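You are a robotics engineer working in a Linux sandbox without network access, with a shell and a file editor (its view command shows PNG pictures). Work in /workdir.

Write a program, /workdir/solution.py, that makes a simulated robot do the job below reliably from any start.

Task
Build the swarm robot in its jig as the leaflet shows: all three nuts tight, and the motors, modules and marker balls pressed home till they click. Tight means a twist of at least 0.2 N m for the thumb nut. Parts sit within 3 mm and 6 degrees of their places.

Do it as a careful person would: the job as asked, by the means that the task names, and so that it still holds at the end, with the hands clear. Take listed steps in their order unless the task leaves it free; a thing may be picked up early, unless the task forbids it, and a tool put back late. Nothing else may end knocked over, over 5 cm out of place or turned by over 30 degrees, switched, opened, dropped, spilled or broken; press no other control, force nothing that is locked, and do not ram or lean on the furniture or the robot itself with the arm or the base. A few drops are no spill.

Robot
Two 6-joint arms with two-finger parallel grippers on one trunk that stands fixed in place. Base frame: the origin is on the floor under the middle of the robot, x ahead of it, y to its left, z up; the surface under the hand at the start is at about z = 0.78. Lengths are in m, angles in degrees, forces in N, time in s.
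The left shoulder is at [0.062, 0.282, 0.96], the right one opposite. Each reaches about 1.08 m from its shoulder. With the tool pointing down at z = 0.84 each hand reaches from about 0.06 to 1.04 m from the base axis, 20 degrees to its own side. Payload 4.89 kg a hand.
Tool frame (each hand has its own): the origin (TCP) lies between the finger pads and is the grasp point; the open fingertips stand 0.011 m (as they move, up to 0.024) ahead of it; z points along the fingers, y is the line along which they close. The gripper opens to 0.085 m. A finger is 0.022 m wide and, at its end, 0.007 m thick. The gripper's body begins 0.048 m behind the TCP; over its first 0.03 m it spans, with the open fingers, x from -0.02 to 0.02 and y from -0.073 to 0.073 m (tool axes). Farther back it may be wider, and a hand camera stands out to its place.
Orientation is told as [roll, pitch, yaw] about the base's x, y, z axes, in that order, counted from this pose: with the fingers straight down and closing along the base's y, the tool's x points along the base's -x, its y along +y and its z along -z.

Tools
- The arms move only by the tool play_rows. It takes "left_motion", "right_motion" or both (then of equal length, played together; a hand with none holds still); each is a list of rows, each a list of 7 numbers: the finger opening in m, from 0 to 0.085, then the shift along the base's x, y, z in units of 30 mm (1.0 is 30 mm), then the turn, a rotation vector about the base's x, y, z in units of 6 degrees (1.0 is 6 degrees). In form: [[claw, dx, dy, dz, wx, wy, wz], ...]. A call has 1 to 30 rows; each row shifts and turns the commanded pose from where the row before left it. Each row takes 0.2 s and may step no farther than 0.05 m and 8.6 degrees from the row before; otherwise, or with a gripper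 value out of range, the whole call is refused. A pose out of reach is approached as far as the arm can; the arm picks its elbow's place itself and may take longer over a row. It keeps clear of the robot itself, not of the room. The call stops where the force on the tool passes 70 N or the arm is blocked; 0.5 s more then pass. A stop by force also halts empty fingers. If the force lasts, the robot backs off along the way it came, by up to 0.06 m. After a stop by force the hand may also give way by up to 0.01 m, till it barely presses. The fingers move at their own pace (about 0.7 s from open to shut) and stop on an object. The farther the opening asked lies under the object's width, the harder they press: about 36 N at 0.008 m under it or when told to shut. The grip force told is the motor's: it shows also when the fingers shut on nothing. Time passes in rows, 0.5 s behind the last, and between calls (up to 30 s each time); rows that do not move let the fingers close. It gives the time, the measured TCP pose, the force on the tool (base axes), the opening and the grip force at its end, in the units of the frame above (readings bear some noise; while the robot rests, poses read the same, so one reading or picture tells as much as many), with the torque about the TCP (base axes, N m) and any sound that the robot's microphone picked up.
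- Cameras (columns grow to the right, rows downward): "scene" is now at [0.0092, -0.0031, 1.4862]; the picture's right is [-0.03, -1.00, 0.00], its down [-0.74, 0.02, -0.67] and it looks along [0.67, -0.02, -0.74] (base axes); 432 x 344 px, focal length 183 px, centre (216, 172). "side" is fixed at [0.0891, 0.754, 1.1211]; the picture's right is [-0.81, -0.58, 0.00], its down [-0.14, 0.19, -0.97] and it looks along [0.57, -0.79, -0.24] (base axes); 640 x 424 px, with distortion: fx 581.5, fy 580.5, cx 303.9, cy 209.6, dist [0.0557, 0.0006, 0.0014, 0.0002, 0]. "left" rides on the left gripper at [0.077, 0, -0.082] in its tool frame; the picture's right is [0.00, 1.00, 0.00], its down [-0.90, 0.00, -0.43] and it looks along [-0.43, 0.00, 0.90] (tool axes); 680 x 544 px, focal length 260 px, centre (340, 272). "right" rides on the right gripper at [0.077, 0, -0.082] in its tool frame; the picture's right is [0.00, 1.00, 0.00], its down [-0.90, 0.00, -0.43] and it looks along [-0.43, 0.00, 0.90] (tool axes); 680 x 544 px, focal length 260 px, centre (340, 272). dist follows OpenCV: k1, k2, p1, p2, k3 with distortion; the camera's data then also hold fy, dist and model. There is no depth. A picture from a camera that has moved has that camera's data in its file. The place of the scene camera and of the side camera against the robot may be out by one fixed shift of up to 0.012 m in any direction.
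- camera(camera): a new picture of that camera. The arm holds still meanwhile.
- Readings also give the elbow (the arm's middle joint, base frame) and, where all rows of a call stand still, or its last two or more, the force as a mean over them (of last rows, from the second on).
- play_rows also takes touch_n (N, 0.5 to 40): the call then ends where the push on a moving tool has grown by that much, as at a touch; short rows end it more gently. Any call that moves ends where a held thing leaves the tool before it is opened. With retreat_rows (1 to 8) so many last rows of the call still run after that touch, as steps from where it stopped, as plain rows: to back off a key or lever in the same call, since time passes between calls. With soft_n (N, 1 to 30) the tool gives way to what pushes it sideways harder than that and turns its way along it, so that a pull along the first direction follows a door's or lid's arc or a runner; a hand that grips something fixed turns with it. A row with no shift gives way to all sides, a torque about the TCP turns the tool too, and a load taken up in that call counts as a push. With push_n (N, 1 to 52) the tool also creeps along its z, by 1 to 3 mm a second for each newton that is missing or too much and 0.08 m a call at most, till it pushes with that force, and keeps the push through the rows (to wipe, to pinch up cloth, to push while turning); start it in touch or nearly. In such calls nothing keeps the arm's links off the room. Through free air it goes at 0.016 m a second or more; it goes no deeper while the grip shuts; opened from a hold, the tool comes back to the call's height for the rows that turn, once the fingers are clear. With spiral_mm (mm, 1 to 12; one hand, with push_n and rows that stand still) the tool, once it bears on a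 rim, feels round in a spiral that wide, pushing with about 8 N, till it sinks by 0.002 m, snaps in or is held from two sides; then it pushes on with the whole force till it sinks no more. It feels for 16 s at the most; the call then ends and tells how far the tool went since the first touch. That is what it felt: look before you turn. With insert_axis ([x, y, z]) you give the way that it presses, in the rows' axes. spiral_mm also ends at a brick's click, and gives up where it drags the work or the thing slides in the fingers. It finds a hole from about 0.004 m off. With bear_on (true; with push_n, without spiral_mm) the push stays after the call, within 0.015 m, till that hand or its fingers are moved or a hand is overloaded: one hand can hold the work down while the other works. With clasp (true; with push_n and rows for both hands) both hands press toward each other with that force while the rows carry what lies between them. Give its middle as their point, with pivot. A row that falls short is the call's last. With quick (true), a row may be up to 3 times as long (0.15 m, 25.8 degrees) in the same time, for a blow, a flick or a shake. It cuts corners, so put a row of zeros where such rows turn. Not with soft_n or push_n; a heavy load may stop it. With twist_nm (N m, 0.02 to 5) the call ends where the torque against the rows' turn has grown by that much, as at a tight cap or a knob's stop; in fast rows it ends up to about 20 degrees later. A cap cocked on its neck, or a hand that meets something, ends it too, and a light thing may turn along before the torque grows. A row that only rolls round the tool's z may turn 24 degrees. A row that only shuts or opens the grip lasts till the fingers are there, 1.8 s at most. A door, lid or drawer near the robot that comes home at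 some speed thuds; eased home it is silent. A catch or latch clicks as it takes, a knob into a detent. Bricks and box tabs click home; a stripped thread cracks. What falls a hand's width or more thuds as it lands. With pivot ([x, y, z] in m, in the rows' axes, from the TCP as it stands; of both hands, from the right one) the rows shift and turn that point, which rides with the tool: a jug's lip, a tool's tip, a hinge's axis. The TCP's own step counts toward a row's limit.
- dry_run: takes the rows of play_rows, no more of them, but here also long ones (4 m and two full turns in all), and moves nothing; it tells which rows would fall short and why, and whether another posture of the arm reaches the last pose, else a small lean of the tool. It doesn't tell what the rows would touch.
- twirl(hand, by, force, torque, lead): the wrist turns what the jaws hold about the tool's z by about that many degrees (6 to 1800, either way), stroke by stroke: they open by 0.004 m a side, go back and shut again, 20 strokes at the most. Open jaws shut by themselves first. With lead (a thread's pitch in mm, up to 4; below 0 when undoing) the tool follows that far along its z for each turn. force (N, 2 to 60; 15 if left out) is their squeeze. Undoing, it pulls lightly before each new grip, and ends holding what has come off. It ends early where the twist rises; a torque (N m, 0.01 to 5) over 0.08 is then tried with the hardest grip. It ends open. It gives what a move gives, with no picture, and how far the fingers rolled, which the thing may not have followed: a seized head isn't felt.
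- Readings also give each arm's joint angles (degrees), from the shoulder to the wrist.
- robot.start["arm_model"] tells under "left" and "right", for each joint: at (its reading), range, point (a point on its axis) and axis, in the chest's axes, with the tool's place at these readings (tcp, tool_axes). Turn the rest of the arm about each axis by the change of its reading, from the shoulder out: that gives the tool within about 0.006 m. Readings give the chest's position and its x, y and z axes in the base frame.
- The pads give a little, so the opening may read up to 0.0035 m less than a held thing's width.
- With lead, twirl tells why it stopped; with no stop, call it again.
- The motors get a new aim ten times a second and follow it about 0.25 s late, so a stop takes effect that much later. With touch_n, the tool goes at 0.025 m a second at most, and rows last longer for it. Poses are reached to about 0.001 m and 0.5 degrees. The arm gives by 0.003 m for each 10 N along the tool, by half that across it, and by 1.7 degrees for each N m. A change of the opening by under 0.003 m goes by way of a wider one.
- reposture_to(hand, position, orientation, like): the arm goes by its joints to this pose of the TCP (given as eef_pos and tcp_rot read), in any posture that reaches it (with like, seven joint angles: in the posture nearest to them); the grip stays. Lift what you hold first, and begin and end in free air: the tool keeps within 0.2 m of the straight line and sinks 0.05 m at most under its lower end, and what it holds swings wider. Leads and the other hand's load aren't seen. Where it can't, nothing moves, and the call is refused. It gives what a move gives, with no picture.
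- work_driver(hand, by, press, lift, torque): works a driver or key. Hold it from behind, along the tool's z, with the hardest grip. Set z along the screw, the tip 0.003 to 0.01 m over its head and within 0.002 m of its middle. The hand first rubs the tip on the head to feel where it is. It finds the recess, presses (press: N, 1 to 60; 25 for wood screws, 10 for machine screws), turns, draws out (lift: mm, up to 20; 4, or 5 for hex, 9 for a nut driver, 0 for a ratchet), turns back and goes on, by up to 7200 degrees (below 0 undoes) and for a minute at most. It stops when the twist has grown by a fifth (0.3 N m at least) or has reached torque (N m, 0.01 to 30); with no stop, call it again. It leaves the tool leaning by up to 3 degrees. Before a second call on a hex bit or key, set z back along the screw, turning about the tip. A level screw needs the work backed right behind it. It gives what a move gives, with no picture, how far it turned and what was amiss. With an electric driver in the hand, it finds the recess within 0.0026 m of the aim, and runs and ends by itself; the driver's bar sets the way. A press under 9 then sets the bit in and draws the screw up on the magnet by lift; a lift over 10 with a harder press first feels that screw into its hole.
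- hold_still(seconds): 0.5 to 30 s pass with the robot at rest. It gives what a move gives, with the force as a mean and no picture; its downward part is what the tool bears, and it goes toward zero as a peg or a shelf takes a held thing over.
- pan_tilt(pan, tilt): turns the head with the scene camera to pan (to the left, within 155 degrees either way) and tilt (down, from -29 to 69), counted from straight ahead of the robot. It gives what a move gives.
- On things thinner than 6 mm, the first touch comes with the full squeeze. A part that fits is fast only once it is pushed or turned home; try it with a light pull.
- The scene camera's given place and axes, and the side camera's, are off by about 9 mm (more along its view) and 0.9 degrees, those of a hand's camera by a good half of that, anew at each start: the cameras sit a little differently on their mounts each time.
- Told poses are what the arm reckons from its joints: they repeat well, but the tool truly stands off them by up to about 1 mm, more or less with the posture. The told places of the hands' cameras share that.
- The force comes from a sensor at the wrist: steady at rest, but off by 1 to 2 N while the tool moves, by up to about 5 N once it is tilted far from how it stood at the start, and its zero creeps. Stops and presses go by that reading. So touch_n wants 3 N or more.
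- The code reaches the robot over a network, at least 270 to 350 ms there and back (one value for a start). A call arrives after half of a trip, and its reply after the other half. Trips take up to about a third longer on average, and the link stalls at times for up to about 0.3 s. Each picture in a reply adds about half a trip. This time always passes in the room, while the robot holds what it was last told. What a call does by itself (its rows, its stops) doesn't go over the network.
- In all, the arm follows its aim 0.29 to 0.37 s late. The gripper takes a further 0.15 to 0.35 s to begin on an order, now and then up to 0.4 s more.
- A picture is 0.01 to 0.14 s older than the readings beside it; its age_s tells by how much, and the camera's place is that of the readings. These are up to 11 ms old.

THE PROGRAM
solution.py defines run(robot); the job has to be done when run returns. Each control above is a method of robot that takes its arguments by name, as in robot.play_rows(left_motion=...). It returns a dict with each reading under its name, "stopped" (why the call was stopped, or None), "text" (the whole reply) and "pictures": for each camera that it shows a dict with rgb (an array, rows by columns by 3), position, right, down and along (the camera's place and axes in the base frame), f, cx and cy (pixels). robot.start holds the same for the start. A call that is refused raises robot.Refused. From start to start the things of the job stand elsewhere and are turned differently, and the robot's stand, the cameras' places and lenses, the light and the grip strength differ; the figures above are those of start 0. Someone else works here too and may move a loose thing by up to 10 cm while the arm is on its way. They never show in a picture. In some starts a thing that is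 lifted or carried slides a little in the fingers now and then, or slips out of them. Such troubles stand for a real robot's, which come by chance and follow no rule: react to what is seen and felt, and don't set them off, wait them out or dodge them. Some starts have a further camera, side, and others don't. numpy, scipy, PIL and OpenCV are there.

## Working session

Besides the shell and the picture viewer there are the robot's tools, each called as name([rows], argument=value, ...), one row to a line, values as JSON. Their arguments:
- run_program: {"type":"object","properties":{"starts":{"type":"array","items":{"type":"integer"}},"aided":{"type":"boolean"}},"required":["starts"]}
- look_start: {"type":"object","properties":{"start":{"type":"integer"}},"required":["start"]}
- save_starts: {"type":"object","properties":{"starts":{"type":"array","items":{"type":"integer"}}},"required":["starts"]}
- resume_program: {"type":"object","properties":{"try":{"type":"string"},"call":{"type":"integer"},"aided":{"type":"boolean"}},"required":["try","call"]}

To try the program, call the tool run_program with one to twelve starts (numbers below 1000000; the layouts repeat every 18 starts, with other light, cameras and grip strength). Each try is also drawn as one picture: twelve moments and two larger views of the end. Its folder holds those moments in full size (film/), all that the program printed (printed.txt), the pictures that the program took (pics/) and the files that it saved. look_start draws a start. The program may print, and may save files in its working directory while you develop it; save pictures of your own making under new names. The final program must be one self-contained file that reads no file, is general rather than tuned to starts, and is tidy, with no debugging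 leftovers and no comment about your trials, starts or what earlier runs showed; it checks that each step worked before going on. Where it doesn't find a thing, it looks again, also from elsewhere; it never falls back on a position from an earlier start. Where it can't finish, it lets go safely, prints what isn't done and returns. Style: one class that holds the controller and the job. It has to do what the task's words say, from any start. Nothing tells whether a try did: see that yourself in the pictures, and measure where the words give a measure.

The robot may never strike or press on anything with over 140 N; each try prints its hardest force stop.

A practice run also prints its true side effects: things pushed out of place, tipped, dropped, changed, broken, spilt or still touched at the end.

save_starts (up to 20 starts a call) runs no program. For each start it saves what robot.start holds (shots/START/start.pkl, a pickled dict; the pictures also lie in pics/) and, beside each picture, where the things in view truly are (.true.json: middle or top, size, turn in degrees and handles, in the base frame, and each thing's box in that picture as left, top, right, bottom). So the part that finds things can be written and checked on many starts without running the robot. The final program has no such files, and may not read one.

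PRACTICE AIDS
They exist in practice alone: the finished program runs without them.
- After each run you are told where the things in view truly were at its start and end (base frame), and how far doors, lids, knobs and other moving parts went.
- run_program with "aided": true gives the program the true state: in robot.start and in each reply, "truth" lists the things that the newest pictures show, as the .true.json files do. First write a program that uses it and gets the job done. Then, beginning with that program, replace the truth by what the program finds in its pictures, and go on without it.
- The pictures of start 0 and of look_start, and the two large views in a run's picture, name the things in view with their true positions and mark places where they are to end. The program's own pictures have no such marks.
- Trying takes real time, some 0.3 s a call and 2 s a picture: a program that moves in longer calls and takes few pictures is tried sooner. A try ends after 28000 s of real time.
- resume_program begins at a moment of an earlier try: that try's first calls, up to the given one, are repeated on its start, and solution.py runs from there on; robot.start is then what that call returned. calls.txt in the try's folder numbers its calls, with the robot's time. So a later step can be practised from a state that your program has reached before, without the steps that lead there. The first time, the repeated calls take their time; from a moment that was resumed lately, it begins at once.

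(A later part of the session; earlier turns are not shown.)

```bash
cd /workdir && cat dev/src/00_head.py dev/src/10_geometry.py dev/src/20_kit.py dev/src/30_arm.py
```

```text
"""Builds the swarm robot in its jig, step by step as the leaflet shows.

Lengths are in mm and angles in degrees, and poses are 4 x 4 matrices; metres
appear only where the robot is spoken to. Everything is found with the hand
cameras, by fitting solid models of the kit's parts to their pictures.
"""
import contextlib
import functools
import itertools
import operator
from types import SimpleNamespace as Record

import cv2
import numpy as np
from numpy.linalg import inv, norm
from scipy.optimize import least_squares
from scipy.spatial import ConvexHull
from scipy.spatial.distance import cdist
from scipy.spatial.transform import Rotation

cv2.setNumThreads(1)


# ---------------------------------------------------------------- geometry

UP = np.array([0.0, 0.0, 1.0])
FINGERS_DOWN = np.diag([-1.0, 1.0, -1.0, 1.0])


def shift(x=0.0, y=0.0, z=0.0):
    pose = np.eye(4)
    pose[:3, 3] = x, y, z
    return pose


def turn(x=0.0, y=0.0, z=0.0):
    """The pose that turns by this rotation vector."""
    pose = np.eye(4)
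    pose[:3, :3] = cv2.Rodrigues(np.radians([x, y, z]))[0]
    return pose


def place(pose, points):
    return np.asarray(points, float) @ pose[:3, :3].T + pose[:3, 3]


def moved_to(pose, position):
    pose = pose.copy()
    pose[:3, 3] = position
    return pose


def unit(vectors):
    return vectors / np.maximum(norm(vectors, axis=-1, keepdims=True), 1e-12)


def angle(a, b):
    return np.degrees(np.arccos(np.clip(unit(a) @ unit(b), -1, 1)))


def swing(a, b):
    """The shortest rotation vector that takes direction a to direction b."""
    return unit(np.cross(a, b)) * angle(a, b)


def tilt(pose):
    return angle(pose[:3, 2], UP)


def heading(vector):
    return np.degrees(np.arctan2(vector[1], vector[0]))


def wrapped(degrees):
    return (degrees + 180) % 360 - 180


def step_between(a, b):
    """The shift and the rotation vector, in base axes, from pose a to pose b."""
    return b[:3, 3] - a[:3, 3], Rotation.from_matrix(b[:3, :3] @ a[:3, :3].T).as_rotvec(degrees=True)


def distance(a, b):
    return norm(a[:3, 3] - b[:3, 3])


def directions(count):
    """Unit vectors spread evenly over the sphere."""
    z = (np.arange(count) + 0.5) / count * 2 - 1
    around = np.arange(count) * np.pi * (3 - np.sqrt(5))
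    return np.c_[np.sqrt(1 - z * z) * np.cos(around), np.sqrt(1 - z * z) * np.sin(around), z]


def solid(colour, *point_sets):
    """The convex solid that spans these points."""
    points = np.concatenate(point_sets)
    return Record(colour=colour, points=points, planes=np.unique(ConvexHull(points).equations.round(5), axis=0))


def box(centre, size, rounding=0.0):
    corners = np.array(list(itertools.product((-1, 1), repeat=3)))
    bulge = unit(np.array(list(itertools.product((0.0, 1.0), repeat=3))[1:])) if rounding else np.zeros((1, 3))
    return (centre + corners[:, None] * (np.array(size) / 2 + rounding * (bulge - 1))).reshape(-1, 3)


def cylinder(diameter, low, high, at=(0, 0), sides=24):
    around = np.arange(sides) * 2 * np.pi / sides
    ring = np.array(at) + diameter / 2 * np.c_[np.cos(around), np.sin(around)]
    return np.concatenate([np.c_[ring, np.full(sides, z)] for z in (low, high)])


def wheel(diameter, low, high):
    """A cylinder along x."""
    return cylinder(diameter, low, high, sides=32)[:, [2, 0, 1]]


def box_surface(low, high, spacing):
    """Points that cover the faces of a box."""
    axes = [np.linspace(a, b, int(np.ceil(abs(b - a) / spacing)) + 1) for a, b in zip(low, high)]
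    points = np.stack(np.meshgrid(*axes), -1).reshape(-1, 3)
    return points[(np.isclose(points, low) | np.isclose(points, high)).any(1)]



def surface(block, spacing):
    """Points that cover the faces of a solid."""
    low, high = block.points.min(0), block.points.max(0)
    middle = (low + high) / 2
    spokes = box_surface(low, high, spacing) - middle
    overshoot = spokes @ block.planes[:, :3].T / -(block.planes @ (*middle, 1))
    return middle + spokes / overshoot.max(1, keepdims=True)


# ---------------------------------------------------------------- the kit
# The frames of the jig and of the chassis lie on the table, under the middle of the
# chassis; the board's lies in the middle of its upper face. A loose part's z points
# up once it is fitted, and its first solid is the one that it is recognised by.

STUDS = np.array([(62.0, 50.0), (62.0, -50.0), (-62.0, 0.0)])
POSTS = ((68, 0, 26), (-62, 52, 20), (-62, -52, 32))
CORNERS = tuple(itertools.product((-1, 1), repeat=2))
MAT_TOP, PLATE_TOP, STUD_TOP = 9.0, 25.0, 73.0
BOARD_AT_REST = shift(0, -185, 21.3)
BOARD_FITTED = 63.4
HEAT_SINK_TOP = np.array([8.0, 0.0, 20.0])
THREAD_LENGTH, THREAD_PITCH = 6.0, 1.0

MAT = [solid("mat", box((0, 0, MAT_TOP / 2), (260, 800, MAT_TOP)))]
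FIXTURES = [
    *(solid("black", box((x * 75.5, y * 59, 17.7), (24.5, 25, 17.4))) for x, y in CORNERS),
    *(solid("black", box((75, y, 15), (18, 40, 12))) for y in (215, -345)),
    *(solid("black", box((x, y, 13), (17, 31.5, 8))) for x, y in ((-60, 345), (-75, -360))),
    *(solid("black", box((x, -185, 14), (8, 104, 10))) for x in (-35, 35)),
    *(solid("steel", cylinder(4.5, MAT_TOP, 19.5, (0, y), 8)) for y in (150, 210, 270)),
    *(solid("steel", cylinder(3, MAT_TOP, 13.5, at, 8)) for at in ((0, -300), (0, -360), (-75, -300))),
]
CHASSIS = [
    solid("orange", *(cylinder(15.8, 21.5, PLATE_TOP, (x * 72, y * 56), 16) for x, y in CORNERS)),
    solid("red", box((-22, 36.7, 28.6), (26.6, 51, 7.2))),
    solid("blue", box((-22, -36.7, 28.6), (26.6, 51, 7.2))),
    solid("orange", box((33, 0, 27.8), (40.4, 79.6, 5.6))),
    *(solid("steel", cylinder(5.8, PLATE_TOP, STUD_TOP - 2, at, 12), cylinder(3.5, PLATE_TOP, STUD_TOP - 0.4, at, 12))
      for at in STUDS),
]
BOARD = [
    solid("board", box((0, 0, -0.15), (155.8, 123.6, 0.3))),
    solid("steel", box((8, 0, 10), (25.9, 25.9, 20))),
    solid("purple", box((0, 42, 4), (12.8, 25.7, 8))),
    solid("yellow", box((0, -42, 4), (12.8, 25.7, 8))),
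    *(solid("black", cylinder(7.9, 0, top, (x, y), 12)) for x, y, top in POSTS),
    *(solid("steel", cylinder(4, top, top + 5.8, (x, y), 8)) for x, y, top in POSTS),
    *(solid("yellow", cylinder(15, 0, 0.1, at)) for at in STUDS),
]
BATTERY = [solid("lime", box((0, -11.3, 10), (71.6, 11.2, 2.4), 1)), solid("black", box((0, 0, 0), (71.8, 33.8, 22), 3))]
SPACER = [solid("steel", cylinder(14, -17.3, 17.3), cylinder(12.6, -18, 18)),
          solid("black", cylinder(7.1, 18, 18.1, sides=16)), solid("black", cylinder(7.1, -18.1, -18, sides=16))]
NUT = [solid("brass", cylinder(25.4, -4.5, 4.5, sides=32)), solid("brass", cylinder(13, -8.7, -4.5)),
       solid("black", cylinder(7.2, 4.5, 4.6, sides=16)), solid("black", cylinder(6.8, -8.8, -8.7, sides=16))]
BALL = [solid("grey", 9.5 * directions(150)), solid("black", cylinder(13, -16.5, -6))]
LEAFLET_LEAN, LEAFLET_WIDTH = turn(y=29.7), 420
LEAFLET = [solid("paper", box((x / 2 + 97, 0, x * 0.88 + 9), (200 - x, LEAFLET_WIDTH + 10, x * 1.76 + 18)))
           for x in range(0, 145, 5)]


def motor(colour):
    return [solid(colour, box((0, 0, 0), (23.8, 19.8, 19.8), 1)), solid("steel", box((-20.5, 0, 0), (17, 19, 19), 3)),
            solid("black", box((-30.6, 0, 0), (2.4, 19.5, 19.5))),
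            solid("black", wheel(44, 24.5, 31.5), wheel(41, 23, 33)),
            solid(colour, wheel(32, 22.7, 23)), solid(colour, wheel(32, 33, 33.3))]


def module(colour):
    return [solid(colour, box((0, 0, 0), (23.8, 12.8, 21.9), 1)), solid("brass", box((0, 0, -14), (17.5, 5, 6)))]


def spun(attitude, step, through=360):
    """The attitude, turned about the vertical in steps."""
    return [turn(z=yaw) @ attitude for yaw in range(0, through, step)]


def kind_of(name, solids, rests, holds, widths, entry, spins=(0,), flips=(0,), fastening=None):
    """A kind of part.

    rests: the attitudes in which it may be found lying; it is put down in the first.
    holds: points of which the pads must cover one; the first, when it goes to its seat.
    widths: its width for each yaw of the grip.
    entry: how far it goes down from where it meets its seat.
    spins, flips: the turns about its z and its x that make no difference to it.
    """
    cover = np.concatenate([surface(block, 2.5) for block in solids])
    return Record(name=name, solids=solids, rests=rests, holds=holds, widths=widths, entry=entry, spins=spins,
                  flips=flips, fastening=fastening, cover=cover, radius=norm(cover, axis=1).max(), standoff=0)


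def by_its_wheel(kind):
    """A motor as it is taken by the rim of its wheel, to be laid on its next side."""
    return changed(kind, holds=[(28, 0, 0)], widths={90: 10, 270: 10}, standoff=21, rests=[kind.rests[0] @ turn(x=90)])


UPRIGHT = np.eye(4)
ALL_ROUND = range(0, 360, 15)
MOTOR_RESTS = spun(turn(y=-12), 15) + spun(turn(y=90), 30, 90)
BATTERY_RESTS = spun(UPRIGHT, 10) + spun(turn(x=90), 15) + spun(turn(x=-90), 15)
MODULE_RESTS = spun(UPRIGHT, 20, 180) + spun(turn(y=90), 20) + spun(turn(x=90), 20) + spun(turn(x=180), 20, 180)
NUT_RESTS = [UPRIGHT, turn(x=180)] + spun(turn(y=20), 45) + spun(turn(y=42), 45) + spun(turn(y=90), 30)
BATTERY_HOLDS = [(0, 0, 4), (0, 0, -5), (18, 0, 0), (-18, 0, 0), (0, 9, 0), (0, -9, 0)]
MODULE_HOLDS = [(0, 0, 1), (0, 0, -7), (7, 0, 4), (-7, 0, 4), (0, 3, 4), (0, -3, 4)]
KINDS = {kind.name: kind for kind in (
    kind_of("circuit board", BOARD, spun(UPRIGHT, 5), [(8, 0, 11)], {0: 26, 180: 26}, 12),
    *(kind_of(f"{colour} motor", motor(colour), MOTOR_RESTS, [(-2, 0, 7)], {0: 20, 180: 20}, 6,
              flips=(0, 90, 180, 270), fastening="click") for colour in ("red", "blue")),
    kind_of("battery", BATTERY, BATTERY_RESTS, BATTERY_HOLDS, {0: 34, 90: 72, 180: 34, 270: 72}, 5),
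    *(kind_of(name, module(colour), MODULE_RESTS, MODULE_HOLDS, {0: 13, 90: 24, 180: 13, 270: 24}, 6, (0, 180),
              fastening="click") for name, colour in (("radio module", "purple"), ("sensor module", "yellow"))),
    kind_of("thumb nut", NUT, NUT_RESTS, [(0, 0, 1.5), (0, 0, -3)], dict.fromkeys(ALL_ROUND, 25), 10, ALL_ROUND,
            fastening="thread"),
    kind_of("marker ball", BALL, [UPRIGHT] + spun(turn(y=80), 30), [(0, 0, -1)], dict.fromkeys(ALL_ROUND, 19), 6,
            ALL_ROUND, fastening="click"),
    kind_of("spacer", SPACER, [UPRIGHT] + spun(turn(y=90), 15, 180), [(0, 0, 8), (0, 0, 14)],
            dict.fromkeys(ALL_ROUND, 14), 48, ALL_ROUND, flips=(0, 180)),
)}

# The leaflet's steps: which part goes on what, and where.
STEPS = [Record(kind=KINDS[name], base=base, pose=pose) for name, base, pose in (
    ("red motor", "chassis", shift(-22, 46.6, 36) @ turn(z=90)),
    ("blue motor", "chassis", shift(-22, -46.6, 36) @ turn(z=-90)),
    ("battery", "chassis", shift(33, 0, 36.5) @ turn(z=-90)),
    *(("spacer", "chassis", shift(x, y, 43)) for x, y in STUDS),
    ("circuit board", "chassis", shift(z=BOARD_FITTED)),
    *(("thumb nut", "chassis", shift(x, y, BOARD_FITTED + 8.6)) for x, y in STUDS),
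    ("radio module", "board", shift(0, 42, 18.8) @ turn(z=90)),
    ("sensor module", "board", shift(0, -42, 18.8) @ turn(z=90)),
    *(("marker ball", "board", shift(x, y, top + 16.8)) for x, y, top in POSTS),
)]

# ---------------------------------------------------------------- arm and gripper

HANDS = ("left", "right")
WIDE_OPEN = 85.0
LENS = np.array([76.9, 0.0, -81.45])
ROW_TURN = 8.0

# Where on the pads a held point may lie: the cost of it, how far off their middle, and how far from their tips.
PAD_PLACES = [(aside ** 2 / 4 + 2 * (6 - depth) ** 2, aside, depth)
              for aside in (0, -3, 3, -6, 6, -8.5, 8.5) for depth in (6, 4.5, 3, 1.5)]


def other(hand):
    return HANDS[1 - HANDS.index(hand)]


def fingertip(opening):
    """How far the fingertips stand ahead of the TCP at this opening."""
    return np.interp(opening, (20, 35, 50, 65, 75, 85), (24.2, 23.1, 21.1, 18.0, 15.0, 11.2))


def gripper_boxes(opening):
    """Boxes (low corner, high corner) in the tool frame round the fingers, and round the rest of the gripper."""
    half, tip = opening / 2, fingertip(opening)
    fingers, body = [], [((-42, -55, -150), (42, 55, -78)), ((40, -26, -125), (108, 26, -68)),
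                         ((-20, -66, -80), (20, 66, tip - 60))]
    for side in (-1, 1):
        fingers += [((-11, side * half, tip - 18), (11, side * (half + 7.5), tip)),
                    ((-11, side * half, tip - 38), (11, side * (half + 14), tip - 18))]
        body.append(((-19, side * half, tip - 62), (19, side * (half + 32), tip - 38)))
    return fingers, body


@functools.lru_cache(maxsize=32)
def gripper_points(opening):
    """Points that cover the fingers closely, and the rest of the gripper coarsely."""
    return [np.concatenate([box_surface(low, high, spacing) for low, high in boxes])
            for boxes, spacing in zip(gripper_boxes(opening), (3, 10))]


def arm_from(model, chest):
    """The main measures of an arm, from the joints that the robot tells."""
    joint = (np.array(model["point"]) + chest) * 1000
    across, forward = np.array(model["axis"][1]), unit(np.array(model["axis"][5]))
    upper, fore = (norm(np.cross(joint[b] - joint[a], across)) for a, b in ((1, 3), (3, 4)))
    tcp = (np.array(model["tcp"]) + chest) * 1000
    return Record(base=joint[0], side=(joint[5] - joint[0]) @ across, span=upper + fore,
                  link=abs((joint[6] - joint[5]) @ forward), hand=norm(np.cross(tcp - joint[5], forward)))


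def posture(arm, pose):
    """How the arm stands with its tool at this pose."""
    x, y, z, position = pose[:3].T
    wrist = position - arm.hand * z
    bearing = heading(wrist - arm.base) - np.degrees(np.arcsin(arm.side / max(norm((wrist - arm.base)[:2]), 200)))
    across = turn(z=bearing)[:3, 1]
    forward = unit(np.cross(z, across))
    knee = wrist - arm.link * forward
    forearm_end = knee - arm.side * across
    return Record(bearing=bearing, roll=heading([-x @ forward, -y @ forward]), bend=angle(z, across),
                  slack=arm.span - norm(forearm_end - arm.base),
                  joints=np.array([wrist + 70 * z, wrist, wrist - 40 * z, knee, forearm_end]))


def in_reach(arm, stance, slack):
    """Whether the arm can stand so with some slack to spare, and without going far over to the other arm's side."""
    crossing = -np.sign(arm.base[1]) * stance.joints[:, 1]
    return (slack < stance.slack < arm.span - 190 and abs(stance.roll) < 165 and 25 < stance.bend < 155
            and crossing.max() < 240)


def path_between(arm, start, goal, step, step_turn):
    """Poses from start to goal; the wrist rolls the way that keeps it off its end stop."""
    ends = []
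    for pose in (start, goal):
        lean = swing(-UP, pose[:3, 2])
        stance = posture(arm, pose)
        about = stance.bearing + stance.roll
        yaw = about + wrapped(heading((turn(*-lean) @ pose @ FINGERS_DOWN)[:3, 0]) - about)
        ends.append(np.r_[pose[:3, 3], lean, yaw])
    change = ends[1] - ends[0]
    count = int(np.ceil(max(norm(change[:3]) / step, norm(change[3:]) / step_turn, 1)))
    return [shift(*at[:3]) @ turn(*at[3:6]) @ turn(z=at[6]) @ FINGERS_DOWN for at in np.linspace(*ends, count + 1)]
```

```bash
cd /workdir && cat dev/src/40_pictures.py dev/src/50_fitting.py
```

```text
# ---------------------------------------------------------------- pictures


def view_from(picture):
    """A picture with the pose and the lens of its camera, and a mask of what the gripper leaves clear."""
    pose = shift(*np.asarray(picture["position"]) * 1000)
    pose[:3, :3] = Rotation.from_matrix(np.c_[picture["right"], picture["down"], picture["along"]]).as_matrix()
    rgb = np.ascontiguousarray(picture["rgb"], np.uint8)
    return Record(rgb=rgb, pose=pose, f=picture["f"], centre=np.array([picture["cx"], picture["cy"]]) - 0.5,
                  clear=np.ones(rgb.shape[:2], np.uint8), gain=np.ones(3, np.float32))


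def changed(record, **fields):
    return Record(**{**vars(record), **fields})


def project(view, points):
    local = (np.asarray(points, float) - view.pose[:3, 3]) @ view.pose[:3, :3]
    return view.centre + view.f * local[..., :2] / np.maximum(local[..., 2:], 1.0)


def sample(image, pixels, how=cv2.INTER_LINEAR):
    """The image at a row or a grid of pixels; zero outside it."""
    grid = np.clip(pixels, -9, 9999).astype(np.float32)
    return cv2.remap(image, grid, None, how) if grid.ndim == 3 else cv2.remap(image, grid[None], None, how)[0]


def plane_grid(frame, half_x, half_y, step):
    """A grid of points in the xy plane of a frame."""
    x, y = np.meshgrid(np.arange(-half_x, half_x + step / 2, step), np.arange(-half_y, half_y + step / 2, step),
                       indexing="ij")
    return place(frame, np.stack([x, y, np.zeros_like(x)], -1))


def paint(image, pixels, value):
    outline = cv2.convexHull(np.clip(pixels * 8, -1e5, 1e5).round().astype(np.int32))
    cv2.fillConvexPoly(image, outline, value, shift=3)


def ring_likeness(view, centre, reach, step):
    """How much each point of a level grid round the centre looks like one of the board's gold rings."""
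    radius = norm(plane_grid(np.eye(4), 10, 10, step), axis=-1)
    ring = cv2.GaussianBlur(np.select([radius < 4, radius < 7.5], [-0.4, 1.0]).astype(np.float32), (0, 0), 0.6 / step)
    red = sample(view.rgb, project(view, plane_grid(shift(*centre), reach + 10, reach + 10, step)), cv2.INTER_CUBIC)
    match = cv2.matchTemplate(red[..., 0].astype(np.float32), ring, cv2.TM_CCOEFF_NORMED)
    points = plane_grid(shift(*centre), reach, reach, step)
    clear = cv2.erode(view.clear, np.ones((25, 25), np.uint8), borderValue=0)
    return points, np.clip(match, 0, 1) * sample(clear, project(view, points))


def find_rings(view, board, reach, yaws):
    """The board's pose as one picture shows it, and the pixel of each ring that is seen well."""
    points, match = ring_likeness(view, board[:3, 3], reach + 85, 1.0)
    match = cv2.blur(cv2.dilate(match ** 2, np.ones((7, 7), np.uint8)), (5, 5))
    best = 0.0
    for turned in [turn(z=heading(board[:3, 0]) + yaw) for yaw in yaws]:
        corners = (STUDS @ turned[:2, :2].T).round().astype(int) + 85
        total = sum(match[i:i + 2 * reach + 1, j:j + 2 * reach + 1] for i, j in corners)
        i, j = np.unravel_index(total.argmax(), total.shape)
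        if total[i, j] > best:
            best, board = total[i, j], moved_to(turned, points[i + 85, j + 85])
    rings = {}
    for number, at in enumerate(STUDS):
        points, match = ring_likeness(view, place(board, (*at, 0)), 7, 0.25)
        if match.max() > 0.72:
            weight = np.clip(match - match.max() + 0.03, 0, None)
            rings[number] = project(view, np.tensordot(weight, points, 2) / weight.sum(dtype=float))
    return board, rings


def solve_mount(sightings, board, height_known=False):
    """How a hand camera really sits, and where the board is, from its rings as seen from several sides."""
    def poses(x):
        return shift(*x[:3]) @ turn(*x[3:6]), board @ shift(*x[6:9]) @ turn(*x[9:])

    def misfit(x):
        mount, pose = poses(x)
        errors = [project(changed(view, pose=view.pose @ mount), place(pose, (*STUDS[number], 0))) - pixel
                  for view, rings in sightings for number, pixel in rings.items()]
        return np.concatenate(errors + [x[:3] * 0.01, x[3:6] * 0.2, x[8:11] * (5 * height_known, 1, 1)])

    result = least_squares(misfit, np.zeros(12), loss="soft_l1", f_scale=0.3)
    return *poses(result.x), np.median(np.abs(result.fun))



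def mask_gripper(view, tool, opening):
    fingers, body = gripper_boxes(opening)
    for low, high in fingers + body[2:]:
        points = place(tool, box_surface(low, high, 20))
        paint(view.clear, project(view, points[place(inv(view.pose), points)[:, 2] > 15]), 0)
    view.clear = cv2.erode(view.clear, np.ones((7, 7), np.uint8), borderValue=0)


def white_balance(rgb):
    """Gains that take the colour cast out of a picture whose surroundings are mostly grey."""
    pixels = rgb[(rgb.min(2) > 30) & (rgb.max(2) < 245)].astype(np.float32)
    return np.median(pixels[:, 1:2] / pixels, axis=0)


def burnt_share(rgb):
    return (np.asarray(rgb).min(2) > 250).mean()

# ---------------------------------------------------------------- fitting models to pictures

# Hue, leeway of the hue, and least saturation of the colours that tell parts apart.
HUES = {"red": (357, 12, 0.3), "orange": (20, 12, 0.3), "brass": (46, 14, 0.3), "yellow": (49, 14, 0.3),
        "lime": (130, 25, 0.3), "board": (138, 25, 0.3), "blue": (214, 20, 0.55), "purple": (266, 22, 0.25)}
SURE, LIKELY, DOUBTFUL = 0.48, 0.37, 0.3
FIXED = 0.001
FIRST = operator.itemgetter(0)


def share_of(colour, rgb):
    """How far each pixel has this colour, from 0 to 1."""
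    hue, saturation, value = np.moveaxis(cv2.cvtColor(rgb.astype(np.float32), cv2.COLOR_RGB2HSV), -1, 0)
    middle, leeway, least = HUES[colour]
    return (np.clip(2 - np.abs(wrapped(hue - middle)) / leeway * 1.5, 0, 1)
            * np.clip((saturation * value / (value + 10) - least) / 0.16 + 0.5, 0, 1))


def hidden_by(block, points, eye):
    """Which points a solid hides from the eye."""
    start = points @ block.planes[:, :3].T + block.planes[:, 3] + 0.02
    rate = (eye - points) @ block.planes[:, :3].T + 1e-9
    crossing = -start / rate
    return np.where(rate < 0, crossing, 0).max(1).clip(0) < np.where(rate > 0, crossing, 1).min(1)


def outline(solids, pose, view, spacing):
    """Points along the outlines that a view shows of the solids, with their outward normals.

    Solids without a colour, at the end of the list, only hide the others.
    """
    eye = place(inv(pose), view.pose[:3, 3])
    points, normals, owners = [], [], []
    for number, block in enumerate(solids):
        if block.colour is None:
            break
        hull = cv2.convexHull(project(view, place(pose, block.points)).astype(np.float32), returnPoints=False)[:, 0]
        corners = block.points[hull]
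        sides = np.roll(corners, -1, 0) - corners
        across = np.cross(sides, unit(corners - eye))
        lengths = norm(across, axis=1) + 1e-9
        along = np.arange(min(spacing, lengths.sum()) / 2, lengths.sum(), spacing)
        side = np.searchsorted(lengths.cumsum(), along)
        points.append(corners[side] + sides[side] * (1 + (along - lengths.cumsum()[side]) / lengths[side])[:, None])
        normals.append(unit(across)[side])
        owners.append(np.full(len(side), number))
    points, normals, owners = map(np.concatenate, (points, normals, owners))
    hidden = np.any([hidden_by(block, points, eye) & (owners != n) for n, block in enumerate(solids)], axis=0)
    points = place(pose, points)
    seen = ~hidden & (sample(view.clear, project(view, points), cv2.INTER_NEAREST) > 0)
    return Record(points=points[seen], normals=normals[seen] @ pose[:3, :3].T, owners=owners[seen])


def outlines(solids, pose, views, spacing):
    """Each view that shows anything of the solids, with their outline in it."""
    pairs = [(view, outline(solids, pose, view, spacing)) for view in views]
    return [(view, line) for view, line in pairs if len(line.points) > 2]


def edges_near(view, line, leeway):
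    """How far outside each point of an outline the nearest edge that runs along with it lies, and how distinct it is."""
    pixel = np.median(norm(line.points - view.pose[:3, 3], axis=1)) / view.f
    steps = np.arange(-round(7.5 * leeway / pixel) - 4, round(7.5 * leeway / pixel) + 5) * pixel / 3
    pixels = project(view, line.points[:, None] + steps[:, None] * line.normals[:, None])
    profile = sample(view.rgb, pixels, cv2.INTER_CUBIC).astype(np.float32)
    slope = profile[:, 4:] - profile[:, :-4] + profile[:, 3:-1] - profile[:, 1:-3]
    traits = np.c_[line.points / 3.5, line.normals * 1.3, line.owners * 9]
    neighbours = np.exp(-0.5 * cdist(traits, traits, "sqeuclidean").clip(0, 40), dtype=np.float32)
    neighbours /= neighbours.sum(1, keepdims=True)
    shared, whole = (np.tensordot(neighbours, slope, 1) ** 2).sum(2), neighbours @ (slope ** 2).sum(2)
    peak = (shared >= np.roll(shared, 1, 1)) & (shared >= np.roll(shared, -1, 1))
    faint = (7 + 0.07 * profile[:, 2:-2].mean(2)) ** 2 + 0.05 * whole.max(1, keepdims=True)
    distinct = peak * shared / (whole + faint)
    best = (distinct * shared ** 0.125 * np.exp(-0.5 * (steps[2:-2] / leeway) ** 2)).argmax(1)
    return steps[2:-2][best], distinct[np.arange(len(best)), best]


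def fitted(solids, pose, views, leeways=(3, 2.2, 1.6, 1.2, 0.8, 0.6), freedom=(8, 8, 8, 25, 25, 25), spacing=2.0):
    """The pose, moved until the solids' outlines lie on the pictures' edges.

    `freedom` tells how far off the given pose may be, along and about the base's axes.
    """
    first = pose
    for leeway in leeways:
        stiffness = np.diag(1 / np.square(freedom))
        pull = -stiffness @ np.r_[step_between(first, pose)]
        for view, line in outlines(solids, pose, views, spacing):
            offset, distinct = edges_near(view, line, leeway)
            effect = np.c_[line.normals, np.radians(np.cross(line.points - pose[:3, 3], line.normals))]
            weight = distinct / (1 + (offset / leeway * 2) ** 2) / (2 * leeway) ** 2
            stiffness += effect.T @ (effect * weight[:, None])
            pull += effect.T @ (offset * weight)
        step = np.linalg.solve(stiffness, pull)
        pose = moved_to(turn(*step[3:]) @ pose, pose[:3, 3] + step[:3])
    return pose


def likeness(solids, pose, views, spacing=1.5):
    """How well the pictures bear out that the solids stand at this pose, from 0 to 1.

    Their outlines must lie on edges, and the first solid must show its hue or, if it has none, a plain surface.
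    """
    edges, faces, main = [np.zeros(10)], [np.zeros(1)], solids[0].colour
    for view, line in outlines(solids, pose, views, spacing):
        leeway = 0.3 + distance(pose, view.pose) / view.f * 0.5
        offset, distinct = edges_near(view, line, 2 * leeway)
        edges.append(distinct ** 1.5 * np.exp(-0.5 * (offset / leeway) ** 2))
        depths = np.array([2.0] if main in HUES else [3.0, 5.5])[:, None, None]
        inside = sample(view.rgb, project(view, line.points - depths * line.normals)) * view.gain
        if main in HUES:
            share = share_of(main, inside)[0]
        else:
            shade = np.log(inside.mean(2) + 25)
            share = np.exp(-np.abs(shade - np.roll(shade, 1, 1)).max(0) / 0.06)
        faces.append(share[line.owners == 0])
    return np.concatenate(edges).mean() * min(1.0, 0.2 + 2 * np.concatenate(faces).mean())


def edge_field(rgb):
    """For each pixel how distinct an edge it is, and the same times the cosine and sine of twice its direction."""
    dx, dy = (cv2.Sobel(rgb, cv2.CV_32F, *order, scale=1 / 8) for order in ((1, 0), (0, 1)))
    xx, yy, xy = (dx * dx).sum(2), (dy * dy).sum(2), (dx * dy).sum(2)
    return np.dstack([xx + yy, xx - yy, 2 * xy]) / (xx + yy + (5 + 0.06 * rgb.mean(2, np.float32)) ** 2)[..., None]


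def promise(colour, views, grid):
    """How much the views suggest a thing of this colour at each point; grey things show by their curved edges."""
    total, seen = np.zeros(grid.shape[:2]), 0.5
    for view in views:
        if colour in HUES:
            sign = share_of(colour, view.rgb * view.gain)
        else:
            edges = cv2.GaussianBlur(edge_field(cv2.GaussianBlur(view.rgb, (0, 0), 0.8)), (0, 0), 5)
            sign = edges[..., 0] - norm(edges[..., 1:], axis=2)
        pixels = project(view, grid)
        weight = sample(view.clear, pixels, cv2.INTER_NEAREST) * (250 / norm(grid - view.pose[:3, 3], axis=2)) ** 2
        total, seen = total + sample(sign, pixels) * weight, seen + weight
    return total / seen


def views_of(views, point, count=4):
    """The nearest views that have a point and what is round it in clear sight."""
    around = point + 8 * np.r_[np.eye(3), -np.eye(3)]
    clear = [view for view in views if sample(view.clear, project(view, around), cv2.INTER_NEAREST).all()]
    return sorted(clear, key=lambda view: norm(view.pose[:3, 3] - point))[:count]


def close_up(view, point, radius):
    """The view from the same place, straight at a point, with one pixel for each millimetre there."""
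    sight = place(inv(view.pose), point)
    pose = view.pose @ turn(*swing(UP, sight))
    pixels = project(view, plane_grid(pose @ shift(z=norm(sight)), radius, radius, 1).swapaxes(0, 1))
    return changed(view, pose=pose, f=norm(sight), centre=np.full(2, radius), rgb=sample(view.rgb, pixels),
                   clear=sample(view.clear, pixels, cv2.INTER_NEAREST))


def rough_poses(kind, views, spot, floors, count=4):
    """The resting poses near a spot, on floors of these heights, whose outlines best meet edges and colour."""
    main, views = kind.solids[0], [close_up(view, spot, round(kind.radius) + 30) for view in views]
    for view in views:
        share = share_of(main.colour, view.rgb * view.gain) if main.colour in HUES else view.clear * np.float32(0)
        field = np.dstack([edge_field(view.rgb)[..., 1:], *np.gradient(share)[::-1]]) * view.clear[..., None]
        view.field = cv2.GaussianBlur(field, (0, 0), 1.0)
    offsets = np.concatenate([plane_grid(shift(z=floor), 14, 14, 2).reshape(-1, 3) for floor in floors])
    ranked = []
    for rest in kind.rests:
        low = shift(*(spot - place(rest, main.points.mean(0)))[:2], -place(rest, kind.cover)[:, 2].min()) @ rest
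        total, points = np.zeros(len(offsets)), 1
        for view, line in outlines(kind.solids, shift(*offsets.mean(0)) @ low, views, 3.0):
            x, y = (line.normals @ view.pose[:3, :2]).T
            tinted = -3.0 * (line.owners == 0)
            pixels = project(view, line.points) + ((offsets - offsets.mean(0)) @ view.pose[:3, :2])[:, None]
            expected = np.c_[x * x - y * y, 2 * x * y, x * tinted, y * tinted].astype(np.float32)
            total, points = total + np.tensordot(sample(view.field, pixels), expected, 2), points + len(x)
        ranked.append((total.max() / points ** 0.7, shift(*offsets[total.argmax()]) @ low))
    return [pose for _, pose in sorted(ranked, key=FIRST, reverse=True)[:count]]


def leaflet_pose(views, jig):
    """Where the leaflet's foot is, from how its white border stands out against the table."""
    border = np.array([(0, y, 0, 0, 0, 7) for y in range(-180, 181, 45)]
                      + [(0, side * LEAFLET_WIDTH / 2, z, 0, -side * 7, 0) for side in (-1, 1) for z in (25, 50, 75, 100)])
    pairs = place(LEAFLET_LEAN, [border[:, :3] + border[:, 3:], border[:, :3] - border[:, 3:]])
    feet = plane_grid(jig @ shift(210), 72, 160, 4).reshape(-1, 3)
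    shades = [np.log(cv2.blur(view.rgb, (3, 3)).mean(2, np.float32) + 10) for view in views]
    ranked = []
    for attitude in [moved_to(jig, 0) @ turn(z=yaw) for yaw in range(-24, 25, 3)]:
        total = 0.0
        for view, shade in zip(views, shades):
            inner, outer = project(view, feet[:, None] + place(attitude, pairs)[:, None])
            contrast = np.clip(sample(shade, inner) - sample(shade, outer), -0.3, 0.3)
            total = total + (contrast * sample(view.clear, inner) * sample(view.clear, outer)).sum(1)
        ranked.append((total.max(), moved_to(attitude, feet[total.argmax()])))
    sheet = solid("paper", place(LEAFLET_LEAN, box((0.5, 0, 150), (1, LEAFLET_WIDTH, 300))))
    return fitted([sheet], max(ranked, key=FIRST)[1], views, (5, 3, 2), (8, 8, FIXED, FIXED, FIXED, 5), 6.0)
```

```bash
cd /workdir && cat dev/src/60_motion.py
```

```text
# ---------------------------------------------------------------- controller and job

BRISK, CARRYING, GENTLE = 40.0, 22.0, 8.0
MAP_CORNER, MAP_SIZE = np.array([150, -850]), (1100, 1700)
WORKSPACE = (260, 560)
SEATED = 2.3
NUT_TORQUE = 0.3
ATTEMPTS = 20


class SwarmRobotBuilder:
    """Finds the kit, and puts its parts together in the leaflet's order.

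    A setback raises RuntimeError; the part is then looked for again and its step begun anew.
    """

    def __init__(self, robot):
        self.robot, self.setbacks = robot, (RuntimeError, robot.Refused)
        chest = np.array(robot.start["chest position"])
        self.arm = {hand: arm_from(robot.start["arm_model"][hand], chest) for hand in HANDS}
        self.tool, self.width, self.heard = {}, {}, ""
        self.bias = {hand: np.zeros(3) for hand in HANDS}
        self.take_in(robot.start)
        self.aim = dict(self.tool)
        self.opening = dict.fromkeys(HANDS, WIDE_OPEN)
        self.load = dict.fromkeys(HANDS)
        self.camera = {}
        for hand in HANDS:
            view = view_from(robot.start["pictures"][hand])
            self.camera[hand] = Record(lens=moved_to(inv(self.tool[hand]) @ view.pose, LENS), mount=np.eye(4),
                                       gain=white_balance(view.rgb), burnt=burnt_share(view.rgb), offsets=[])
        self.eyes = [hand for hand in HANDS if self.camera[hand].burnt < self.camera[other(hand)].burnt + 0.15]
        self.table = 780.0
        self.jig = self.leaflet = None
        self.parts = [Record(kind=step.kind, pose=None, home=None, fast=False, rolled=False) for step in STEPS]
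        self.board = next(part for part in self.parts if part.kind.solids is BOARD)
        self.chassis = Record(kind=Record(name="chassis", solids=CHASSIS), pose=None, home=True)
        self.parts.insert(0, self.chassis)
        self.terrain, self.clutter = {}, 0.0
        self.map_terrain()

    def note(self, *words, **things):  #DEV
        pass  #DEV
  #DEV
    # ------------------------------------------------------------ talking to the robot

    def take_in(self, reply):
        """Notes the readings of a reply, and tells why its call ended early ("" if it didn't)."""
        for hand in HANDS:
            pose = shift(*np.array(reply[f"{hand}_eef_pos"]) * 1000 + self.bias[hand])
            pose[:3, :3] = Rotation.from_euler("xyz", reply[f"{hand}_tcp_rot"], degrees=True).as_matrix()
            self.tool[hand] = pose @ FINGERS_DOWN
            self.width[hand] = reply[f"{hand}_grip_width"] * 1000
        self.heard += str(reply.get("heard") or "")
        return reply["stopped"] or ("out of reach" if "out of reach" in reply["text"] else "")

    def follow(self, hand, poses, step=BRISK, opening=None, **options):
        """Moves the tool through the poses, by at most `step` a row. Tells why it stopped early, if it did."""
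        if opening is not None:
            self.opening[hand] = float(np.clip(opening, 0, WIDE_OPEN))
        rows = []
        for pose in poses:
            move, spin = step_between(self.aim[hand], pose)
            count = int(np.ceil(max(norm(move) / step, norm(spin) / (ROW_TURN + 0.5), 1) - 1e-6))
            rows += [[self.opening[hand] / 1000, *map(float, move / count / 30), *map(float, spin / count / 6)]] * count
            self.aim[hand] = pose
        for first in range(0, len(rows), 30):
            stopped = self.take_in(self.robot.play_rows(**{f"{hand}_motion": rows[first:first + 30]}, **options))
            if stopped or "push_n" in options:
                self.aim[hand] = self.tool[hand]
            load = self.load[hand]
            if load:
                load.part.pose = self.tool[hand] @ load.in_hand
                if "left the tool" in stopped or self.width[hand] < self.opening[hand] + 2:
                    self.load[hand] = None
                    load.part.pose[2, 3] = self.ground(load.part.pose[:3, 3], -3) + 10
                    raise RuntimeError("it slipped out of the fingers")
            if stopped:
                return stopped
        return ""

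    def move(self, hand, poses, step=BRISK, opening=None):
        """Follows poses through what should be free air."""
        stopped = self.follow(hand, poses, step, opening)
        if stopped:
            raise RuntimeError(f"the {hand} arm was stopped ({stopped})")

    def stay(self, hand, rows, **options):
        return self.follow(hand, [self.aim[hand]] * rows, **options)

    def nudge(self, hand, goal):
        """Makes up the small difference between where the tool is and the goal."""
        self.move(hand, [self.aim[hand] @ inv(self.tool[hand]) @ goal] * 2, GENTLE)

    def lift(self, hand, height):
        """Raises the tool. After a push the arm's aim lies deeper than the tool, so this may take more than one go."""
        goal = shift(z=height) @ self.tool[hand]
        for _ in range(4):
            self.aim[hand] = self.tool[hand]
            self.move(hand, [goal, goal], GENTLE)
            if distance(self.tool[hand], goal) < 2:
                break

    def lower(self, hand, depth, step):
        """Lowers the tool until it touches, by `depth` at most."""
        return self.follow(hand, [shift(z=-depth) @ self.aim[hand]], step, touch_n=4)

    def look(self, hand):
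        """A view from a hand's camera, in the frame of the tool's readings and with the gripper masked out."""
        camera, view = self.camera[hand], view_from(self.robot.camera(camera=hand)["pictures"][hand])
        camera.offsets.append(place(self.tool[hand], LENS) - self.bias[hand] - view.pose[:3, 3])
        told = shift(*np.median(camera.offsets, axis=0) + self.bias[hand]) @ view.pose
        self.tool[hand] = told @ inv(camera.lens)
        if distance(self.tool[hand], self.aim[hand]) > 3:
            self.note("AIM OFF", step_between(self.aim[hand], self.tool[hand])[0])  #DEV
            self.aim[hand] = self.tool[hand]
        view.pose, view.gain = told @ camera.mount, camera.gain
        mask_gripper(view, self.tool[hand], self.width[hand])
        self.note("picture", view=view, hand=hand)  #DEV
        return view

    # ------------------------------------------------------------ keeping clear

    def known_parts(self):
        return [part for part in self.parts if part.pose is not None]

    def loose_parts(self):
        return [part for part in self.known_parts() if not part.home]

    def map_terrain(self, without=None):
        """Maps the height of all known things but one, and notes how high a loose part may stand anywhere."""
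        things = [(MAT + FIXTURES, self.jig), (LEAFLET, self.leaflet)]
        things += [(part.kind.solids, part.pose) for part in self.parts if part is not without]
        blocks = [place(pose, block.points) for solids, pose in things if pose is not None for block in solids]
        heights = np.zeros(MAP_SIZE, np.int16)
        for points in sorted(blocks, key=lambda points: points[:, 2].max()):
            paint(heights, (points[:, :2] - MAP_CORNER)[:, ::-1], round(10 * (points[:, 2].max() - self.table)))
        self.terrain = {0: heights}
        self.clutter = MAT_TOP + max((np.ptp(part.kind.cover[:, 2]) for part in self.parts if not part.home), default=45)

    def ground(self, points, margin=0):
        """The height of the highest thing within the margin of each point sideways; below 0, of the lowest."""
        if margin not in self.terrain:
            shape = cv2.MORPH_ELLIPSE if abs(margin) < 10 else cv2.MORPH_RECT
            brush = cv2.getStructuringElement(shape, (2 * abs(margin) + 1,) * 2)
            self.terrain[margin] = (cv2.dilate if margin > 0 else cv2.erode)(self.terrain[0], brush)
        cells = np.clip((points[..., :2] - MAP_CORNER).round().astype(int), 0, np.array(MAP_SIZE) - 1)
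        return self.table + self.terrain[margin][cells[..., 0], cells[..., 1]] / 10

    def headroom(self, points, margin):
        """By how much the points clear everything that is within the margin of them sideways."""
        return (points[:, 2] - self.ground(points, margin)).min()

    def in_sight(self, point, eye):
        """Whether nothing that is known stands between a point and the eye."""
        return self.headroom(point + np.arange(35, 130, 4)[:, None] * unit(eye - point), -5) > 0

    def reaches(self, hand, pose, slack=12.0):
        """Whether the arm gets to the pose with its wrist clear of things, and not far beyond the table's ends."""
        stance = posture(self.arm[hand], pose)
        sideways = 0 if self.jig is None else place(inv(self.jig), [*stance.joints, pose[:3, 3]])[:, 1]
        return (in_reach(self.arm[hand], stance, slack) and np.abs(sideways).max() < WORKSPACE[1] + 130
                and self.headroom(stance.joints, 50) > 60)

    def raised_clear(self, hand, pose, openings):
        """The pose, raised as far as the hand and its load need to pass over things."""
        points = [cover[::thinning] for opening in openings
                  for cover, thinning in zip(gripper_points(round(opening)), (5, 1))]
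        if self.load[hand]:
            points.append(place(self.load[hand].in_hand, self.load[hand].part.kind.cover))
        points = place(pose, np.concatenate(points))
        return shift(z=max(0, 14 - self.headroom(points, 14), self.table + self.clutter + 4 - points[:, 2].min())) @ pose

    def travel(self, hand, goal, opening=None):
        """Takes the tool to the goal over whatever stands between, and no higher than that needs."""
        step = CARRYING if self.load[hand] else BRISK
        openings = {self.width[hand], self.width[hand] if opening is None else opening}
        path = [self.raised_clear(hand, pose, openings)
                for pose in path_between(self.arm[hand], self.aim[hand], goal, step / 4.6, ROW_TURN / 4)]
        heights = np.array([pose[2, 3] for pose in path])
        heights = np.minimum(np.maximum.accumulate(heights), np.maximum.accumulate(heights[::-1])[::-1])
        level = np.linspace(self.aim[hand][2, 3], goal[2, 3], len(path))
        needed = np.where(heights > level + 0.01, heights, 0.0)
        route = [moved_to(path[i], (*path[i][:2, 3], max(heights[i], needed[max(i - 4, 0):i + 5].max())))
                 for i in (*range(0, len(path) - 1, 4), len(path) - 1)]
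        if distance(route[0], self.aim[hand]) > 1:
            self.move(hand, route[:1], CARRYING)
        landing = [route[-1], route[-1], goal] if distance(route[-1], goal) > 0.01 else []
        self.move(hand, route[1:] + landing + [goal], step, opening)

    def park(self, hand):
        """Draws a hand back to its own side, out of the other one's way."""
        goal = shift(400, self.arm[hand].base[1], self.table + 270) @ FINGERS_DOWN
        if distance(self.tool[hand], goal) > 20:
            self.travel(hand, goal, WIDE_OPEN)

    def viewpoint(self, hand, target, height, slope, lean, roll):
        """The tool's pose for a view from so high over the target, with it at this slope (right, down) in the picture.

        The hand leans away from its shoulder; where it wouldn't reach, it leans more and stays farther back.
        """
        arm = self.arm[hand]
        bearing = posture(arm, moved_to(FINGERS_DOWN, target)).bearing
        inward = unit((arm.base * (1, 0.5, 1) + (400, 0, 0) - target) * (1, 1, 0))
        for strain in range(60):
            attitude = turn(z=bearing) @ turn(y=-min(lean + 4 * strain, 45)) @ turn(z=roll) @ FINGERS_DOWN
            camera = attitude @ self.camera[hand].lens
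            ray = camera[:3, :3] @ (*slope, 1)
            position = target - ray * height / max(-ray[2], 0.5) - camera[:3, 3] + 10 * max(strain - 8, 0) * inward
            pose = self.raised_clear(hand, moved_to(attitude, position), [WIDE_OPEN])
            if self.reaches(hand, pose, 20):
                return pose
        return None

    def look_from(self, hand, viewpoint):
        if viewpoint is None:
            raise RuntimeError("no viewpoint is within reach")
        self.park(other(hand))
        self.travel(hand, viewpoint, WIDE_OPEN)
        return self.look(hand)

    def look_at(self, hand, target, height, slope, lean=10.0, roll=0.0):
        return self.look_from(hand, self.viewpoint(hand, target, height, slope, lean, roll))
```

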